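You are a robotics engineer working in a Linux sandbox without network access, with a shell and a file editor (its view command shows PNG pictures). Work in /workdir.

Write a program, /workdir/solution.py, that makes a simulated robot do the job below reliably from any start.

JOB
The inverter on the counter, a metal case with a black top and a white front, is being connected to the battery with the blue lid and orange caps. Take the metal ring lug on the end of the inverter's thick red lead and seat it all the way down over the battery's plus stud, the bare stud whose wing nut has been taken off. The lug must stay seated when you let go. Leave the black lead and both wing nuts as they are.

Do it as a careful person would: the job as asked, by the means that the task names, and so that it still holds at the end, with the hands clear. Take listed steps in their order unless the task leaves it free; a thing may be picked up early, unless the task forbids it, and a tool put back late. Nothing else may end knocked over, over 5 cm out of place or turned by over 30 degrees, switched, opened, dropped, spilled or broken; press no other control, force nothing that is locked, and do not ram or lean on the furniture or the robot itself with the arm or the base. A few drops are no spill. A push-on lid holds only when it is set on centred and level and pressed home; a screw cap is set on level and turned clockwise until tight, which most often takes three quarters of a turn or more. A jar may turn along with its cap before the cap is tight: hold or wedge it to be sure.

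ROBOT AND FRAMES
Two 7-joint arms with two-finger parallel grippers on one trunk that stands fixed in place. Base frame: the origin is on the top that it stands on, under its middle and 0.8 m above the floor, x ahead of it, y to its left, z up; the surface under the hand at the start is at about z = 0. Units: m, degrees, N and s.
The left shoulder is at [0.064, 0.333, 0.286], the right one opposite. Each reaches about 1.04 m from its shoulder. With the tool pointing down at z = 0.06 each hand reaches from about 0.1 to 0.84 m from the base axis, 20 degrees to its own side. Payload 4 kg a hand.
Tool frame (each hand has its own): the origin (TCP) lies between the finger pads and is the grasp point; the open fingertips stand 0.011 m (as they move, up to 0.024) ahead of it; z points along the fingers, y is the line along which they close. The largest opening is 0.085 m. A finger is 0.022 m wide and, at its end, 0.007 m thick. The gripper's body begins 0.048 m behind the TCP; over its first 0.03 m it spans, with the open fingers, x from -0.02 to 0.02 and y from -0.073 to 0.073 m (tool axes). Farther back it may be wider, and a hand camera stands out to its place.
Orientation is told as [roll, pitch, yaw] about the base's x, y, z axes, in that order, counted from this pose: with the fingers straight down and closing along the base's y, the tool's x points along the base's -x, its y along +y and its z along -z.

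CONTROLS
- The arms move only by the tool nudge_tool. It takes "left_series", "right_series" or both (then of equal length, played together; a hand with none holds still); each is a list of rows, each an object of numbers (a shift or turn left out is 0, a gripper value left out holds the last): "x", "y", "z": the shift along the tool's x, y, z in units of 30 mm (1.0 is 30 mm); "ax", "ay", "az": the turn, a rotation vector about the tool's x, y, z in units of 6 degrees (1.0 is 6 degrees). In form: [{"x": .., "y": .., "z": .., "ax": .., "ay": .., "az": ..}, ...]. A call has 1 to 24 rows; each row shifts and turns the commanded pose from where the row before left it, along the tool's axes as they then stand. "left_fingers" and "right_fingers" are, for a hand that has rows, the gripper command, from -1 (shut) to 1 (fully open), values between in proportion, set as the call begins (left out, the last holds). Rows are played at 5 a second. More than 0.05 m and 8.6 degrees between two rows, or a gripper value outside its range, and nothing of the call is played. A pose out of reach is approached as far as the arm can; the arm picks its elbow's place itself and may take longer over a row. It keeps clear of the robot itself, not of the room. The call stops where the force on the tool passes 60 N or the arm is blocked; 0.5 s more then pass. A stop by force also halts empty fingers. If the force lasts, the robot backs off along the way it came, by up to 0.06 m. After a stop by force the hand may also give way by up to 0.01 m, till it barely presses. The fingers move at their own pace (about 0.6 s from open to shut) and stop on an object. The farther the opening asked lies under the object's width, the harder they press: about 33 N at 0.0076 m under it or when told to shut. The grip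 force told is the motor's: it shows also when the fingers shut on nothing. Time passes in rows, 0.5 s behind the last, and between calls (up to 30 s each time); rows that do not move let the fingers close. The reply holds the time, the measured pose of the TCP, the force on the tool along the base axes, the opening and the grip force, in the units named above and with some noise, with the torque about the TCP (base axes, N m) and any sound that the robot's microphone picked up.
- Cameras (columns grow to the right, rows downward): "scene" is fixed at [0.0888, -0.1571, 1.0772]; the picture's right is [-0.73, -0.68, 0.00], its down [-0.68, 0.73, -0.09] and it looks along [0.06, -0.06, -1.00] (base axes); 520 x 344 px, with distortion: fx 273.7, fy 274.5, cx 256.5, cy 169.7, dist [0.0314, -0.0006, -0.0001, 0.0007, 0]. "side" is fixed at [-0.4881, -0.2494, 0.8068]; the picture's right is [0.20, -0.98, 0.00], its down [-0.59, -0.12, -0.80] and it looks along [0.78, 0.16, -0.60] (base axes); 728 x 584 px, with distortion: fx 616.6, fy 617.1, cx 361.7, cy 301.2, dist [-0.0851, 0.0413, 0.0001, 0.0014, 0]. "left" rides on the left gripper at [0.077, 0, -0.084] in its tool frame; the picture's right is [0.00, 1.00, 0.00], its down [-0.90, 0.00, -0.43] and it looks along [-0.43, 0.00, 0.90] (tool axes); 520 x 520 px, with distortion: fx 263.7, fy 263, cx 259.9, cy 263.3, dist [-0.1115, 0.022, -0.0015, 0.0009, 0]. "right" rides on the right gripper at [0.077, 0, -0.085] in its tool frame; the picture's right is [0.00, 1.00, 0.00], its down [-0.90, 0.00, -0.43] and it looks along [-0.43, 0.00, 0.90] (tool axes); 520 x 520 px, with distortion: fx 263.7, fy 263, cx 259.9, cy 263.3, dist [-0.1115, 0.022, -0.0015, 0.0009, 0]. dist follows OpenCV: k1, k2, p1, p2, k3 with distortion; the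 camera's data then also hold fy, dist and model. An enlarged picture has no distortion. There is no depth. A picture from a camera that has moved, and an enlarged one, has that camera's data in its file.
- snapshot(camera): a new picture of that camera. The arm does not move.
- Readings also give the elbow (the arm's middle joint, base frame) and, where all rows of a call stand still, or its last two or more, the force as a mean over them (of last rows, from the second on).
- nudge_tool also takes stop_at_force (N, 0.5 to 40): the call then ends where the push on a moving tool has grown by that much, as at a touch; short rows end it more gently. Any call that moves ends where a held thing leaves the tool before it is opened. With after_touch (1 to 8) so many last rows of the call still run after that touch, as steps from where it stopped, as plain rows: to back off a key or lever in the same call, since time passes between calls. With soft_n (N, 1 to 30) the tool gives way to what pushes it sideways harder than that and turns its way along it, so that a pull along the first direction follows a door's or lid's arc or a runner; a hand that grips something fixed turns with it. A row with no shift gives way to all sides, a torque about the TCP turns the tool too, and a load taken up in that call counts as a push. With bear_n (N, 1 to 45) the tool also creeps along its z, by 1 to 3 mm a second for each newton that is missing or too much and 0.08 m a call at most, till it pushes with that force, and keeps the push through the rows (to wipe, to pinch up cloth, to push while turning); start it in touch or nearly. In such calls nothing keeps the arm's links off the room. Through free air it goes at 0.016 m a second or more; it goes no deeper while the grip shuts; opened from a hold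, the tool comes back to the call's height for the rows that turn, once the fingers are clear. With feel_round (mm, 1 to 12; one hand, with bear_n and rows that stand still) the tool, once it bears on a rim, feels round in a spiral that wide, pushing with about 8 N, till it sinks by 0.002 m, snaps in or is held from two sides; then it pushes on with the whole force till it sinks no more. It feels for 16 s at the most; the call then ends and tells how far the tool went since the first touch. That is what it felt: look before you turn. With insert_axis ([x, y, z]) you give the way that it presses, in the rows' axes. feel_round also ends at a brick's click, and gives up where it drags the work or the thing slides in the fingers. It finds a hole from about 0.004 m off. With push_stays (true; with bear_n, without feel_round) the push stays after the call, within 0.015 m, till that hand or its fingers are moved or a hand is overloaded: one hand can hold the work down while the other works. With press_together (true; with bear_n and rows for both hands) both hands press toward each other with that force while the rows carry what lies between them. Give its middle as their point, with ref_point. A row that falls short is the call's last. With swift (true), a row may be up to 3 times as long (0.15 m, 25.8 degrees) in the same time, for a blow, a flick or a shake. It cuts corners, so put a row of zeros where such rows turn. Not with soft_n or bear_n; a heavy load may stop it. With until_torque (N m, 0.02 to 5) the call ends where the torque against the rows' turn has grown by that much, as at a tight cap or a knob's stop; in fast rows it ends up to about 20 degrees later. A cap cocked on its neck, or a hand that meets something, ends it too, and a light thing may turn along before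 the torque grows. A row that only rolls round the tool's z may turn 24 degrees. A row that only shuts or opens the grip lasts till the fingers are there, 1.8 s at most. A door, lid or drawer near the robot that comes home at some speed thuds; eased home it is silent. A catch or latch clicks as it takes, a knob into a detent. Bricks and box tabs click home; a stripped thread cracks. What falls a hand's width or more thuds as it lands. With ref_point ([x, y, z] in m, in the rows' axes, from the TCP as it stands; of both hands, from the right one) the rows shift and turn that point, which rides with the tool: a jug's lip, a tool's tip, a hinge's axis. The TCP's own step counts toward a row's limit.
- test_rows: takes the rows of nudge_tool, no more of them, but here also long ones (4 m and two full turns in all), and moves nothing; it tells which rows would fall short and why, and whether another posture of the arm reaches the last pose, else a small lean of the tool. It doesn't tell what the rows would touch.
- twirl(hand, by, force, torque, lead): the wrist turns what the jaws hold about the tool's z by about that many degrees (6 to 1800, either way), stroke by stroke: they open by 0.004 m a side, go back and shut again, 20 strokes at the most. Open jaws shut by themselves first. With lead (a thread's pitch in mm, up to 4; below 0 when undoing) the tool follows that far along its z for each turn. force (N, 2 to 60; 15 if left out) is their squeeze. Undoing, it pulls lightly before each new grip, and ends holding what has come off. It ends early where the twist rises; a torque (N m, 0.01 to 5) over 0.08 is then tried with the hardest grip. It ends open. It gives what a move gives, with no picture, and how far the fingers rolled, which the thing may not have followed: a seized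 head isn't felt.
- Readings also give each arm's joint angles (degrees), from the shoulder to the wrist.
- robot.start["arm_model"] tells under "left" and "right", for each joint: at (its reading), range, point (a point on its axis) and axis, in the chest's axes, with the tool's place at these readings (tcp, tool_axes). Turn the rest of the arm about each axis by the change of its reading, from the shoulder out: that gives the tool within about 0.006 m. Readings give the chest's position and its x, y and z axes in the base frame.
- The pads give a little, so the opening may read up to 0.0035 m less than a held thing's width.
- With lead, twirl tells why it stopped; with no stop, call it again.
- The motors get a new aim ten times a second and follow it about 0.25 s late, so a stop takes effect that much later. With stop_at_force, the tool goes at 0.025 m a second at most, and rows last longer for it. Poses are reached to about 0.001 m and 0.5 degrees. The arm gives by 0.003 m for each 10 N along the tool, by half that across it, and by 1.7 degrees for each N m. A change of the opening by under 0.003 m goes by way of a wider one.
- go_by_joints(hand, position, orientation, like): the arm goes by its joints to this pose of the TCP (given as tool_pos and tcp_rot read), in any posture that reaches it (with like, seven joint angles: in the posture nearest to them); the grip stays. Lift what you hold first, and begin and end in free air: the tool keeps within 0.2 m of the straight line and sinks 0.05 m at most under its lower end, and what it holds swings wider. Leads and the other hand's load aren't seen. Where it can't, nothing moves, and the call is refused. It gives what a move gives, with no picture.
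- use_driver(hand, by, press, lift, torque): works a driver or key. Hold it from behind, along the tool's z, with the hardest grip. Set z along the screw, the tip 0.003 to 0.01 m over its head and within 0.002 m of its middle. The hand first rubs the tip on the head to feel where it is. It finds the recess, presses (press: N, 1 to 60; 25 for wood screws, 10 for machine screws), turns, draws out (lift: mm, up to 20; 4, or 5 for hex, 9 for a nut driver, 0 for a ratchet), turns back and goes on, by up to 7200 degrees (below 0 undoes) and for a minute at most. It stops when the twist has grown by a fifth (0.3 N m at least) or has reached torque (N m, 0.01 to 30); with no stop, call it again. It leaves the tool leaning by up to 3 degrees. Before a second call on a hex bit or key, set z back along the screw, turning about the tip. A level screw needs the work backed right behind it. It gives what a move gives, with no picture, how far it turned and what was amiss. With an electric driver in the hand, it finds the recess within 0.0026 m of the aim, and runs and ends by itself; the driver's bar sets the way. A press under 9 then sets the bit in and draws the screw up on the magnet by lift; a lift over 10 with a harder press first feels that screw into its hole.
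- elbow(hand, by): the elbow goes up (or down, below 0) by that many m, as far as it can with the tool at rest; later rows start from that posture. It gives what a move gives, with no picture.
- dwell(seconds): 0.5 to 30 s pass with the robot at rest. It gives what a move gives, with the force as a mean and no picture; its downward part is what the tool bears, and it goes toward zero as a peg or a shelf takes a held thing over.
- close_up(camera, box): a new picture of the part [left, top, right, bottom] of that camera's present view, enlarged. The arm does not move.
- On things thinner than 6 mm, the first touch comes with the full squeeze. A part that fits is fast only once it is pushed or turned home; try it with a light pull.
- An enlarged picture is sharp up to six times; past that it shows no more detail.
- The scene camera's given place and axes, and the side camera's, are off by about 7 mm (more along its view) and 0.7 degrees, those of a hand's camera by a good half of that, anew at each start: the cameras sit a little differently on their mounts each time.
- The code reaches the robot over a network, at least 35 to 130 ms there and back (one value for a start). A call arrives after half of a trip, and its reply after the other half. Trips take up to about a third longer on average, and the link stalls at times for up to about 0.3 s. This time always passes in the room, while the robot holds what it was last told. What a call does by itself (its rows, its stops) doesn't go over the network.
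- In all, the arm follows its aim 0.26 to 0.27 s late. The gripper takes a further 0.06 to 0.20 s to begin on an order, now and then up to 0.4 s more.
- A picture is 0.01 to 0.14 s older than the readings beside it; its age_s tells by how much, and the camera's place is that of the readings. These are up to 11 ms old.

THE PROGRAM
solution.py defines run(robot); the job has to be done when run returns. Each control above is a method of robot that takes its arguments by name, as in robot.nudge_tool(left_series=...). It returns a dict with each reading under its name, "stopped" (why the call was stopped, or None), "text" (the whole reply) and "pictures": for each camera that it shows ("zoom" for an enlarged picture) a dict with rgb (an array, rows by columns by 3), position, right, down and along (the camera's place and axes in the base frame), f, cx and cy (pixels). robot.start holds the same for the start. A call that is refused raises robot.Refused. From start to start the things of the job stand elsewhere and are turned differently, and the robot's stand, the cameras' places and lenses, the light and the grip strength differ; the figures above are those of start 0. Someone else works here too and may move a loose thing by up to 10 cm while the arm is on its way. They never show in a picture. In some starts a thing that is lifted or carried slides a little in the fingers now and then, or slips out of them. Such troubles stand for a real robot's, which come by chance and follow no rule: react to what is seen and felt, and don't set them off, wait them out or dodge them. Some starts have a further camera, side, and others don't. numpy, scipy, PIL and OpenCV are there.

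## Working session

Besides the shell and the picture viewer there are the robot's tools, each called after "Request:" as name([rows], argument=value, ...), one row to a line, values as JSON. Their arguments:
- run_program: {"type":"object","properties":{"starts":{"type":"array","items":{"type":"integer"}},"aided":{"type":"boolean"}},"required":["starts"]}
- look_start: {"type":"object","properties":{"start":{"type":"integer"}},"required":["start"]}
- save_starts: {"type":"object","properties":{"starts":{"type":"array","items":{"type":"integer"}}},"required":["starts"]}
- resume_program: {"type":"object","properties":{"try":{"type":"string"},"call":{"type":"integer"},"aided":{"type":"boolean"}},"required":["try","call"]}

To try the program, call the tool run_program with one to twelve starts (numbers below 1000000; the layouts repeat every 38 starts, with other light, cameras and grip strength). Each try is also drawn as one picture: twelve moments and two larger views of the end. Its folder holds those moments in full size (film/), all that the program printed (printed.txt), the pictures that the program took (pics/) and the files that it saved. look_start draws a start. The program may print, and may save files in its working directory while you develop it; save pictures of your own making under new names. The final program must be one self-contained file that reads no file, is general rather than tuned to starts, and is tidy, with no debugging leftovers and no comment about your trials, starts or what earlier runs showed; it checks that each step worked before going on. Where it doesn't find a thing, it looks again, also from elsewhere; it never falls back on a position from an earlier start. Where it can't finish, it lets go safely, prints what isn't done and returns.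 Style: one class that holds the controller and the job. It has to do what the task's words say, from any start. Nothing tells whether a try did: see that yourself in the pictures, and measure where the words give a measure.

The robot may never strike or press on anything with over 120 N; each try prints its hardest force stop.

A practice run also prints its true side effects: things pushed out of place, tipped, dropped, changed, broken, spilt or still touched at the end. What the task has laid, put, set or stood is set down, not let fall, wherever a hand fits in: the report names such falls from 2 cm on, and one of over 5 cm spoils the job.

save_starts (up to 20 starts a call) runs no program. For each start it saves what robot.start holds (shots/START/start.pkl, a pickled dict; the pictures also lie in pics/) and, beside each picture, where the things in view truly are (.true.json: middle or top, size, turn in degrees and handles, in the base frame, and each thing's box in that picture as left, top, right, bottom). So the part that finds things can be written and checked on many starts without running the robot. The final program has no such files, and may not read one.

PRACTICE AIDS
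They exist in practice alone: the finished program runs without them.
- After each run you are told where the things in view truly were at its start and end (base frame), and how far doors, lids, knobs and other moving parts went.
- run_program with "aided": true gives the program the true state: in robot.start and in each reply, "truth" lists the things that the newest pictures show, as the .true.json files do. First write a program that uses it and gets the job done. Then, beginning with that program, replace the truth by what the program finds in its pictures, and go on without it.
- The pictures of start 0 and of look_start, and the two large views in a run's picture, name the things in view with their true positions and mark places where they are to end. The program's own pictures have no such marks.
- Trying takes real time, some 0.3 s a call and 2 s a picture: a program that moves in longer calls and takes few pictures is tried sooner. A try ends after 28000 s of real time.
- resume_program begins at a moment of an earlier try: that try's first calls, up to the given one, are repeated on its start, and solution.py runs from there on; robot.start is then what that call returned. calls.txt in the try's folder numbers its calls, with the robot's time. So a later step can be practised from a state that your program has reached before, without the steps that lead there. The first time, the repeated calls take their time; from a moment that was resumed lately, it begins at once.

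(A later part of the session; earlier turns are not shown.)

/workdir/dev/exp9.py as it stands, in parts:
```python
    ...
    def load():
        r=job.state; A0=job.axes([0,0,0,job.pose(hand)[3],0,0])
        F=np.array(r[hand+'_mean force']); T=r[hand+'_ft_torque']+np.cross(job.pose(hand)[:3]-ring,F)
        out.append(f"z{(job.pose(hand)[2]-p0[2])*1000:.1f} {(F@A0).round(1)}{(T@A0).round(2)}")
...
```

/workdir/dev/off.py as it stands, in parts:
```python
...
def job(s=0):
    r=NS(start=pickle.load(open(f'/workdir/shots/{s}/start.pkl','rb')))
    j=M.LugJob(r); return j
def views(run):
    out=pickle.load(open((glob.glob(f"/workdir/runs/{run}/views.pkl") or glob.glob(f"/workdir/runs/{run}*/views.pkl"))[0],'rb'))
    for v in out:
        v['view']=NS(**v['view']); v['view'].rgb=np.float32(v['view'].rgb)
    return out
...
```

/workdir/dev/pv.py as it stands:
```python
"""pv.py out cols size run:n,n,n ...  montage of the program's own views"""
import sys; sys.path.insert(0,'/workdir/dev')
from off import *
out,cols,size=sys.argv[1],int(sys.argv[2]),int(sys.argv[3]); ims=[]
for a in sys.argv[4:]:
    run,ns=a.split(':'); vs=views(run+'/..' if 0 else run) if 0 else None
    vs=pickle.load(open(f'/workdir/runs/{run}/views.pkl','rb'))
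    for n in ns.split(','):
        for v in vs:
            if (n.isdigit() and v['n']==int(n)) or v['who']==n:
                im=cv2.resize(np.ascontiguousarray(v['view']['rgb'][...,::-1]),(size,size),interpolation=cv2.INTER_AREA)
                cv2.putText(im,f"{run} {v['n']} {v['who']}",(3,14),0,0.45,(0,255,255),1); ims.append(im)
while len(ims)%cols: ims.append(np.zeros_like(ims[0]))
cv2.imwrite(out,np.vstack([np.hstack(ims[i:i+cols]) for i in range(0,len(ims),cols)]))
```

View /tmp/m.png

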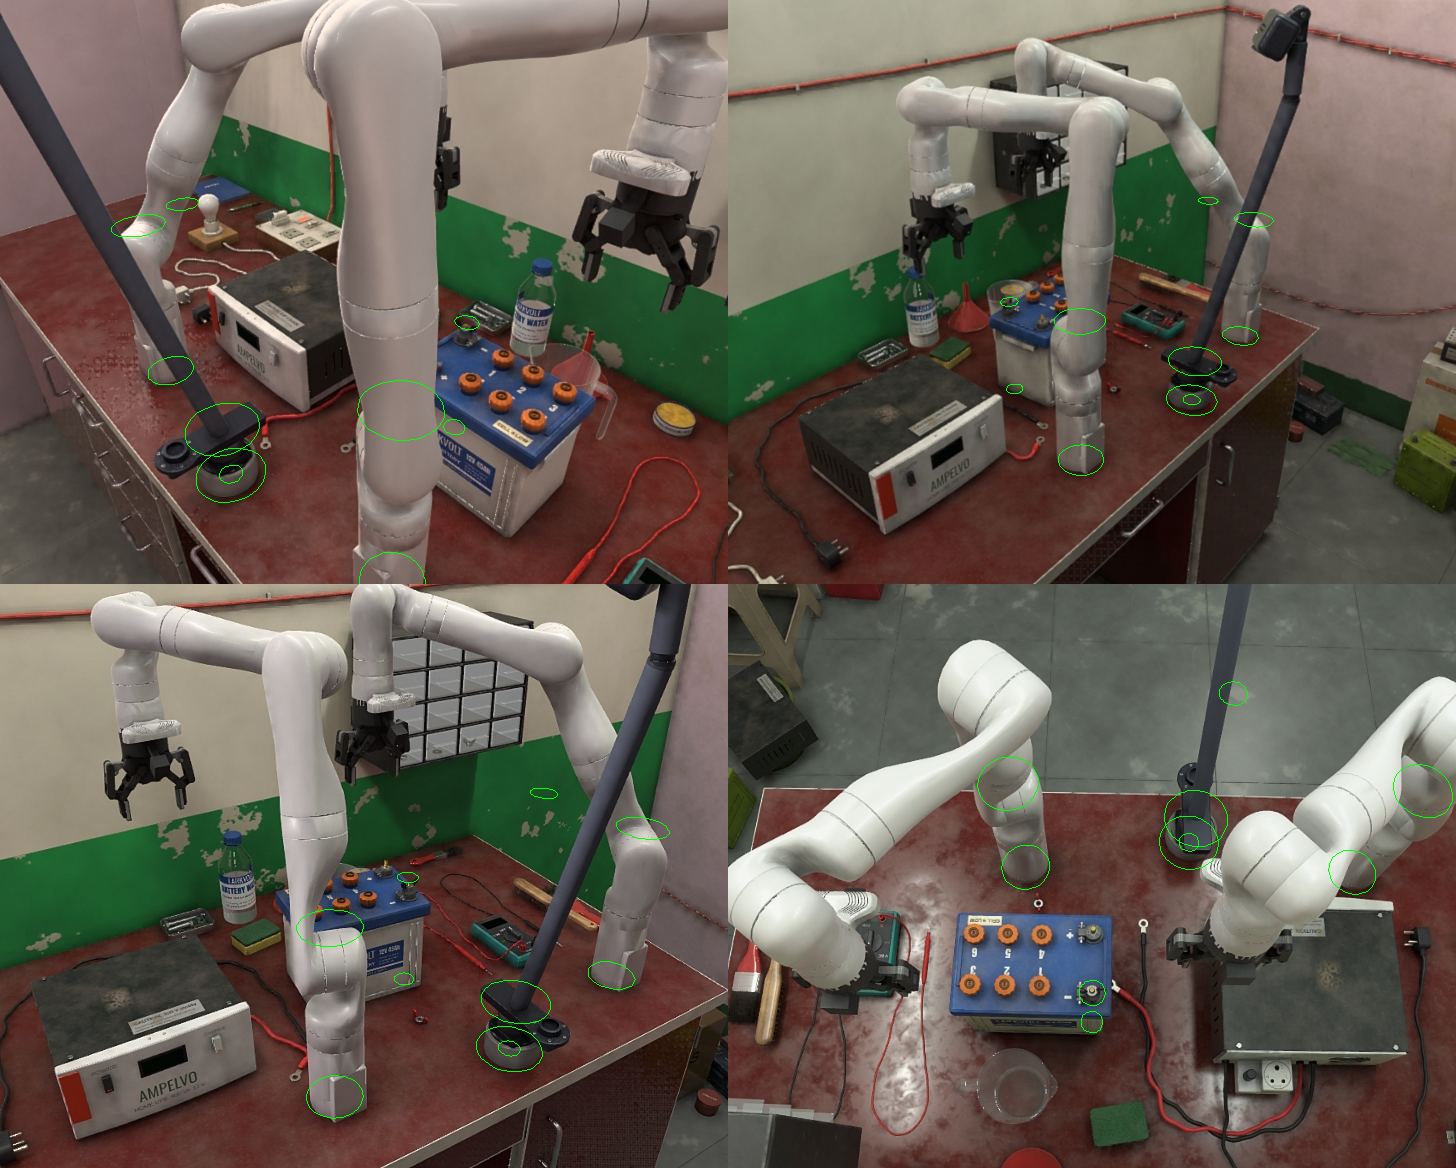

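```bash
cd /workdir; for s in 1 15 24; do ls runs/053_start$s/film | tr '\n' ' '; echo; grep -E "tug|carry|grasped" runs/053_start$s/log.txt | sed -E 's/ +/ /g' | cut -c1-150 | head -8; done; python3 -c "
import cv2,glob,numpy as np
def pick(s,t):
    fs=sorted(glob.glob(f'runs/053_start{s}/film/*.png'),key=lambda f:abs(int(f.split('_')[-1][:-5])-t)); print(fs[0]); return cv2.resize(cv2.imread(fs[0]),(800,600))
cv2.imwrite('/tmp/m.png',np.vstack([np.hstack([pick(1,320),pick(15,300)]),np.hstack([pick(24,140),pick(24,260)])]))"
```

```text
00_0s.png 01_15s.png 02_42s.png 03_70s.png 04_96s.png 05_122s.png 06_168s.png 07_216s.png 08_280s.png 09_355s.png 10_445s.png 11_529s.png 
[153 312.7] grasped: [ 0.1269 -0.1358 0.0269 -68.1 -20.1 -0.1 ] 0.0105 36.7 | 0 
[155 315.9] carry: [ 0.1269 -0.1362 0.0571 -68.2 -20.1 0. ] [0.7, 1.2, -0.7] | 0 
[157 326.1] tug: [ 0.2399 -0.1212 0.2407 -68.4 -20.5 0.2 ] [2.2, 2.0, -7.2] | 0 
[159 330.1] carry: [ 0.2662 -0.117 0.2869 -68.2 -19.8 0. ] [4.1, 4.0, -13.8] | 0 
[160 334.2] tug: [ 0.3207 -0.1642 0.2836 -75.6 -18.2 -0.2 ] [0.9, 7.1, -10.3] | 0 
[161 336.1] tug: [ 0.3336 -0.1726 0.2802 -77.4 -17.2 -0.4 ] [0.1, 8.4, -9.4] | 0 
[162 337.7] tug: [ 0.3428 -0.1799 0.2805 -78.7 -16.3 -0.2 ] [-0.2, -0.1, -0.3] | 0 
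[164 342.5] carry: [ 0.3921 -0.2359 0.2877 -86.5 -18.6 0. ] [-0.2, -0.2, -0.1] | 0 
00_0s.png 01_15s.png 02_33s.png 03_54s.png 04_74s.png 05_97s.png 06_118s.png 07_150s.png 08_179s.png 09_232s.png 10_276s.png 11_327s.png 
[147 280.6] grasped: [ 0.1397 -0.026 0.0258 -70.5 10. 0. ] 0.0107 36.8 | 0 
[149 283.7] carry: [ 0.1399 -0.026 0.0559 -70.7 9.9 0.1 ] [0.7, -0.3, -0.4] | 0 
[151 291.5] tug: [ 0.1993 -0.0404 0.1944 -71.8 8.6 0.5 ] [7.7, 1.1, -8.6] | 0 
[152 295.1] tug: [ 0.2183 -0.0416 0.2507 -70.4 10. 0.8 ] [4.1, 0.9, -9.4] | 0 
[153 296.9] tug: [ 0.2261 -0.0439 0.2637 -70.6 10.2 0.8 ] [5.9, 2.3, -11.8] | 0 
[154 298.6] tug: [ 0.2291 -0.0448 0.2727 -70.3 10.2 0.7 ] [5.2, 1.0, -11.1] | 0 
00_0s.png 01_12s.png 02_22s.png 03_56s.png 04_78s.png 05_107s.png 06_122s.png 07_151s.png 08_183s.png 09_218s.png 10_243s.png 11_283s.png 
[58 119.7] grasped: [ 0.3635 -0.0475 0.0245 -57.2 -0.5 0. ] 0.0102 35.8 | 0 
[60 122.9] carry: [ 0.3636 -0.0481 0.0547 -57.2 -0.5 0. ] [-0.5, 0.2, -0.5] | 0 
[64 135.1] carry: [ 0.3635 -0.0467 0.2786 -57.4 -0.2 -0.2 ] [4.3, 3.1, -9.6] | 0 
[65 138.2] tug: [ 0.3329 -0.0803 0.2718 -90.4 -2.6 0.1 ] [2.8, 3.7, -6.5] | 0 
[66 139.7] tug: [ 0.3288 -0.0821 0.2668 -96.6 -2.2 -0.4 ] [3.3, 4.4, -6.2] | 0 
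[67 141.2] tug: [ 0.3267 -0.0844 0.263 -101. -2.3 -0.6 ] [3.3, 5.0, -6.2] | 0 
[68 142.6] tug: [ 0.3263 -0.0872 0.2605 -103.8 -2.1 -0.7 ] [3.0, 3.9, -5.2] | 0 
[69 144.0] tug: [ 0.325 -0.0875 0.2595 -105.9 -1.8 -0.7 ] [3.5, 3.5, -4.8] | 0 
runs/053_start1/film/09_355s.png
runs/053_start15/film/10_276s.png
runs/053_start24/film/07_151s.png
runs/053_start24/film/10_243s.png
```

View /tmp/m.png

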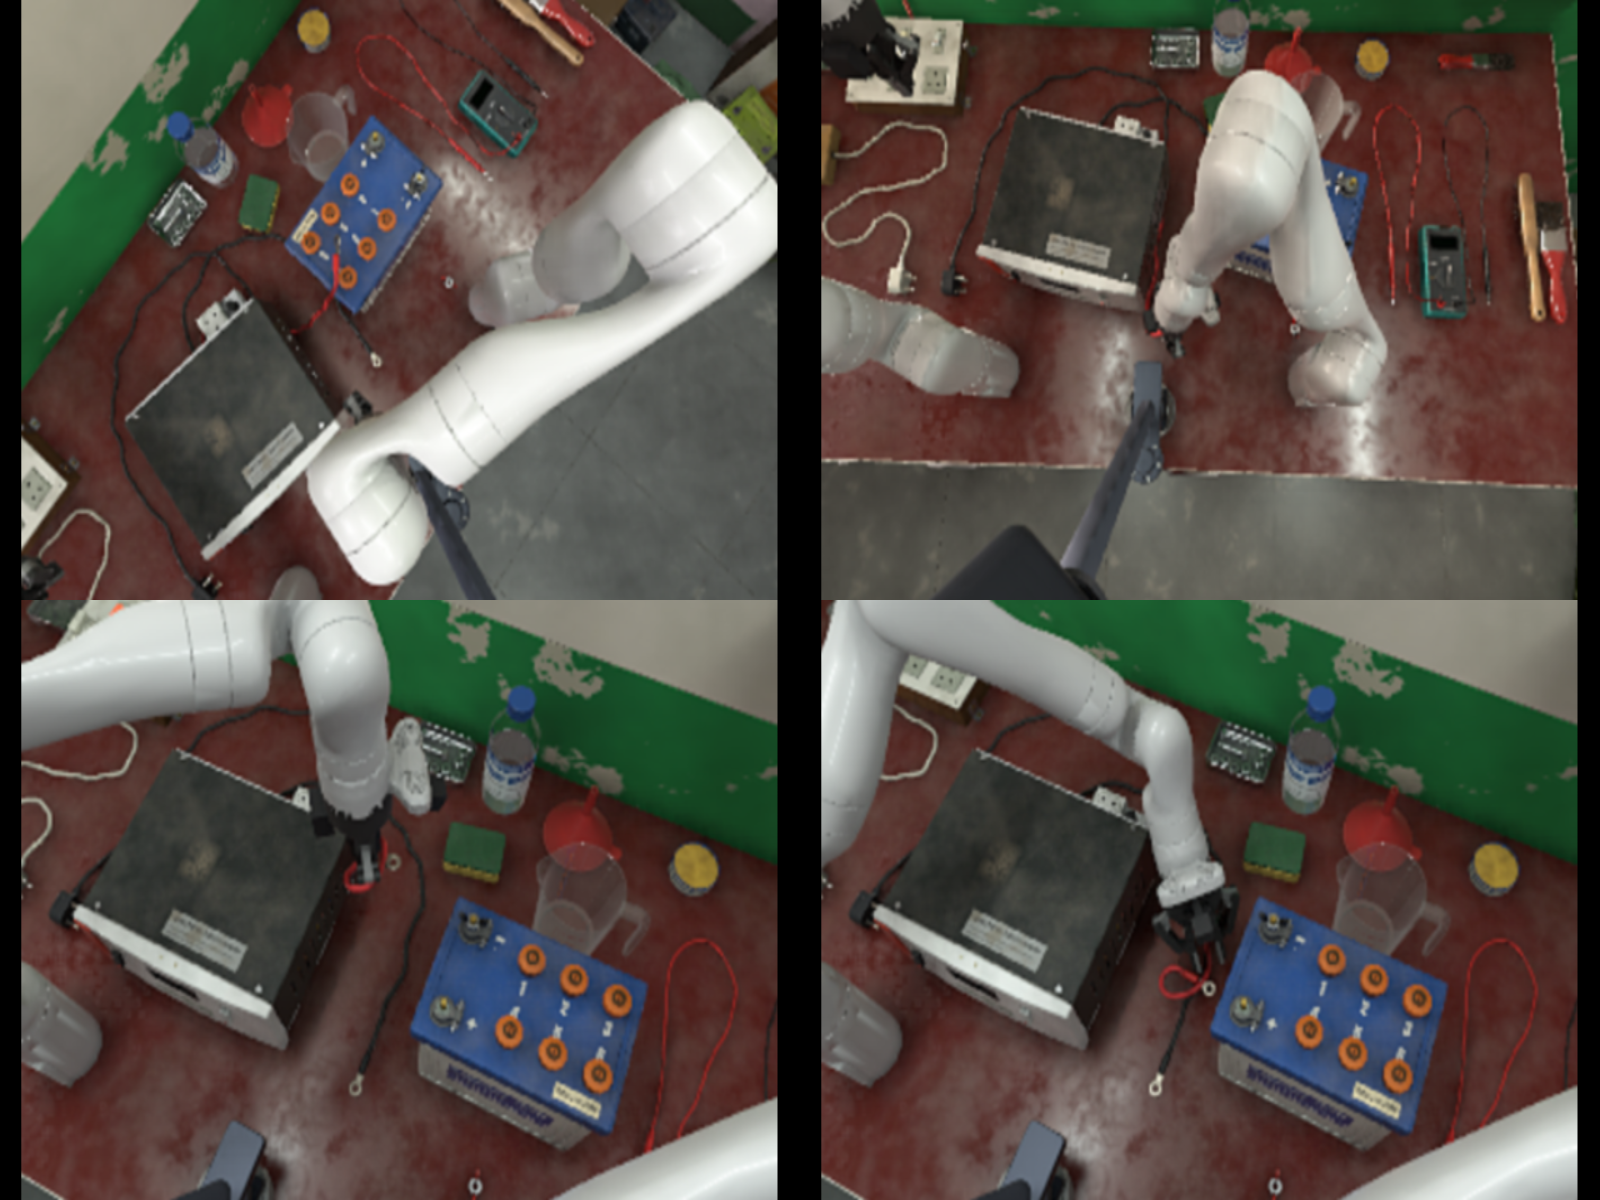

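```bash
cd /workdir; tail -9 runs/053_start22/log.txt | sed -E 's/ +/ /g' | cut -c1-260; python3 - <<'EOF'
import pickle,numpy as np
np.set_printoptions(precision=3,suppress=True,linewidth=200)
vs=pickle.load(open('/workdir/runs/053_start22/views.pkl','rb'))
for v in vs[-8:]: print(v['n'],v['who'],v['pose'],v['joints'])
import sys; sys.path.insert(0,'/workdir/dev')
from off import *
print(job(22).robot.start['arm_model']['left']['range'])
EOF
grep -E "candidates|lug:" runs/044_start16/log.txt | sed -E 's/ +/ /g' | cut -c1-220 | head -12; python3 dev/pv.py /tmp/m.png 4 420 044_start16:$(python3 -c "
import pickle
vs=pickle.load(open('/workdir/runs/044_start16/views.pkl','rb'))
print(','.join([str(v['n']) for v in vs if v['who']=='inspect'][:8]))")
```

```text
[259 772.2] held: [ 0.2694 -0.1925 0.2366 -63.604 -38.6106 -3.8421] | [ 0.41 0.22 -0.09 -0.11 0.36 -0.21 -0.86] err [ 3.5 -7.3 0.8] -0.6 tilt 41
[259 772.2] held: [ 0.2694 -0.1926 0.2367 -63.0668 -38.3217 -3.8053] | [ 0.41 0.32 -0.38 0.05 0.9 0.08 -0.83] err [ 3.4 -7.4 0.9] -0.1 tilt 41
[261 790.8] pushed: (-3, 0) [ -0.0371 0.0116 -0.0009 80.6465 -35.5596 -2.8039] [-2.7, -4.6, 10.8] False | 0 
[261 790.8] pulled: 211.2561 [-2.7, -4.6, 10.8] False | 0 
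[261 790.8] no swivel: -22.0132 [-0.] [-0.048] [-0.1, -0.04, -0.14] | 0 
[266] heard: thud
[272 803.0] SETBACK: the left hand does not reach its pose | 0 
[280 810.0] SETBACK: the left hand does not reach its pose | 0 
[281 810.8] END: snapped False ([0.197, -0.11, 0.017], -133.0, 2) | 0 
210 held_lug [  0.247  -0.176   0.226 -28.4    34.4     1.2  ] [54.7, 63.7, -27.6, 28.3, 2.1, 117.6, -44.3]
214 held_lug [  0.248  -0.177   0.228 -33.8    38.     -6.7  ] [50.3, 66.1, -38.4, 28.0, 5.3, 117.5, -43.4]
218 held_lug [  0.25   -0.179   0.226 -30.8    36.     -2.4  ] [52.2, 65.8, -36.4, 26.8, 6.7, 118.2, -44.8]
242 held_lug [  0.257  -0.168   0.235 -54.     28.2    -3.6  ] [61.4, 59.3, -9.7, 30.2, -2.2, 117.5, -15.8]
246 held_lug [  0.257  -0.168   0.227 -60.8    28.4    -3.7  ] [61.0, 61.3, -18.4, 28.6, 7.1, 118.6, -12.2]
250 held_lug [  0.257  -0.167   0.227 -63.1    28.1    -3.6  ] [64.4, 60.2, -4.8, 29.2, -1.9, 118.4, -6.1]
254 held_lug [  0.258  -0.167   0.227 -65.8    27.8    -3.6  ] [64.9, 60.1, -5.1, 29.3, -0.5, 118.3, -3.7]
259 held_lug [  0.258  -0.167   0.227 -67.     27.9    -3.2  ] [66.0, 60.1, -2.1, 29.2, -1.8, 118.6, -1.8]
[[-175.0, 175.0], [-126.0, 126.0], [-175.0, 175.0], [2.0, 145.0], [-175.0, 175.0], [-117.0, 117.0], [-175.0, 175.0]]
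[19 24.7] candidates: [ 0.3557 -0.0967 0.003 200. ]0.38 | 0 
[25 33.5] lug: [ 0.3553 -0.0962 0.0029 198.861 2.3673 1.5557] | 0.44 err [-0.3 -0.2 -1.1] -1.1 tilt 4
[46 74.3] lug: [ 0.3558 -0.0967 0.0044 200.8901 2.9729 -1.6775] | 0.39 err [-0. -0.2 0.6] 0.9 tilt 4
[52 89.3] candidates: [ 0.357 -0.0972 0.003 200. ]0.39 [ 0.4195 -0.0917 0.003 350. ]0.17 | 0 
[57 98.5] lug: [ 0.3552 -0.0969 0.0022 199.3886 2.6321 1.0779] | 0.44 err [-0.4 -0.7 -1.7] -0.6 tilt 4
[66 117.7] lug: [ 0.3565 -0.0974 0.01 201.1951 1.3939 -2.1723] | 0.39 err [ 0.7 -0.8 5.7] 1.2 tilt 4
[73 134.4] candidates: [ 0.3564 -0.098 0.003 200. ]0.38 [ 0.4614 -0.0809 0.003 0. ]0.19 [ 0.4189 -0.0925 0.003 350. ]0.16 | 0 
[78 143.3] lug: [ 0.3529 -0.097 -0.0089 198.0922 4.2295 -5.8926] | 0.44 err [ -2.6 -1.5 -12.4] -1.9 tilt 4
[88 164.6] lug: [ 0.356 -0.0967 0.0072 199.8013 3.1793 3.1507] | 0.37 err [ 0.2 -0.4 3.4] -0.2 tilt 4
[94 179.2] candidates: [ 0.3559 -0.0973 0.003 200. ]0.42 [ 0.4589 -0.0802 0.003 0. ]0.16 | 0 
[99 187.5] lug: [ 0.3552 -0.0963 0.0035 198.8692 1.7326 3.3795] | 0.44 err [-0.4 -0.2 -0.7] -1.1 tilt 4
[109 209.6] lug: [ 0.3586 -0.0984 0.0167 201.4316 4.5015 -2.002 ] | 0.39 err [ 2.6 -1.8 13.3] 1.4 tilt 4
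```

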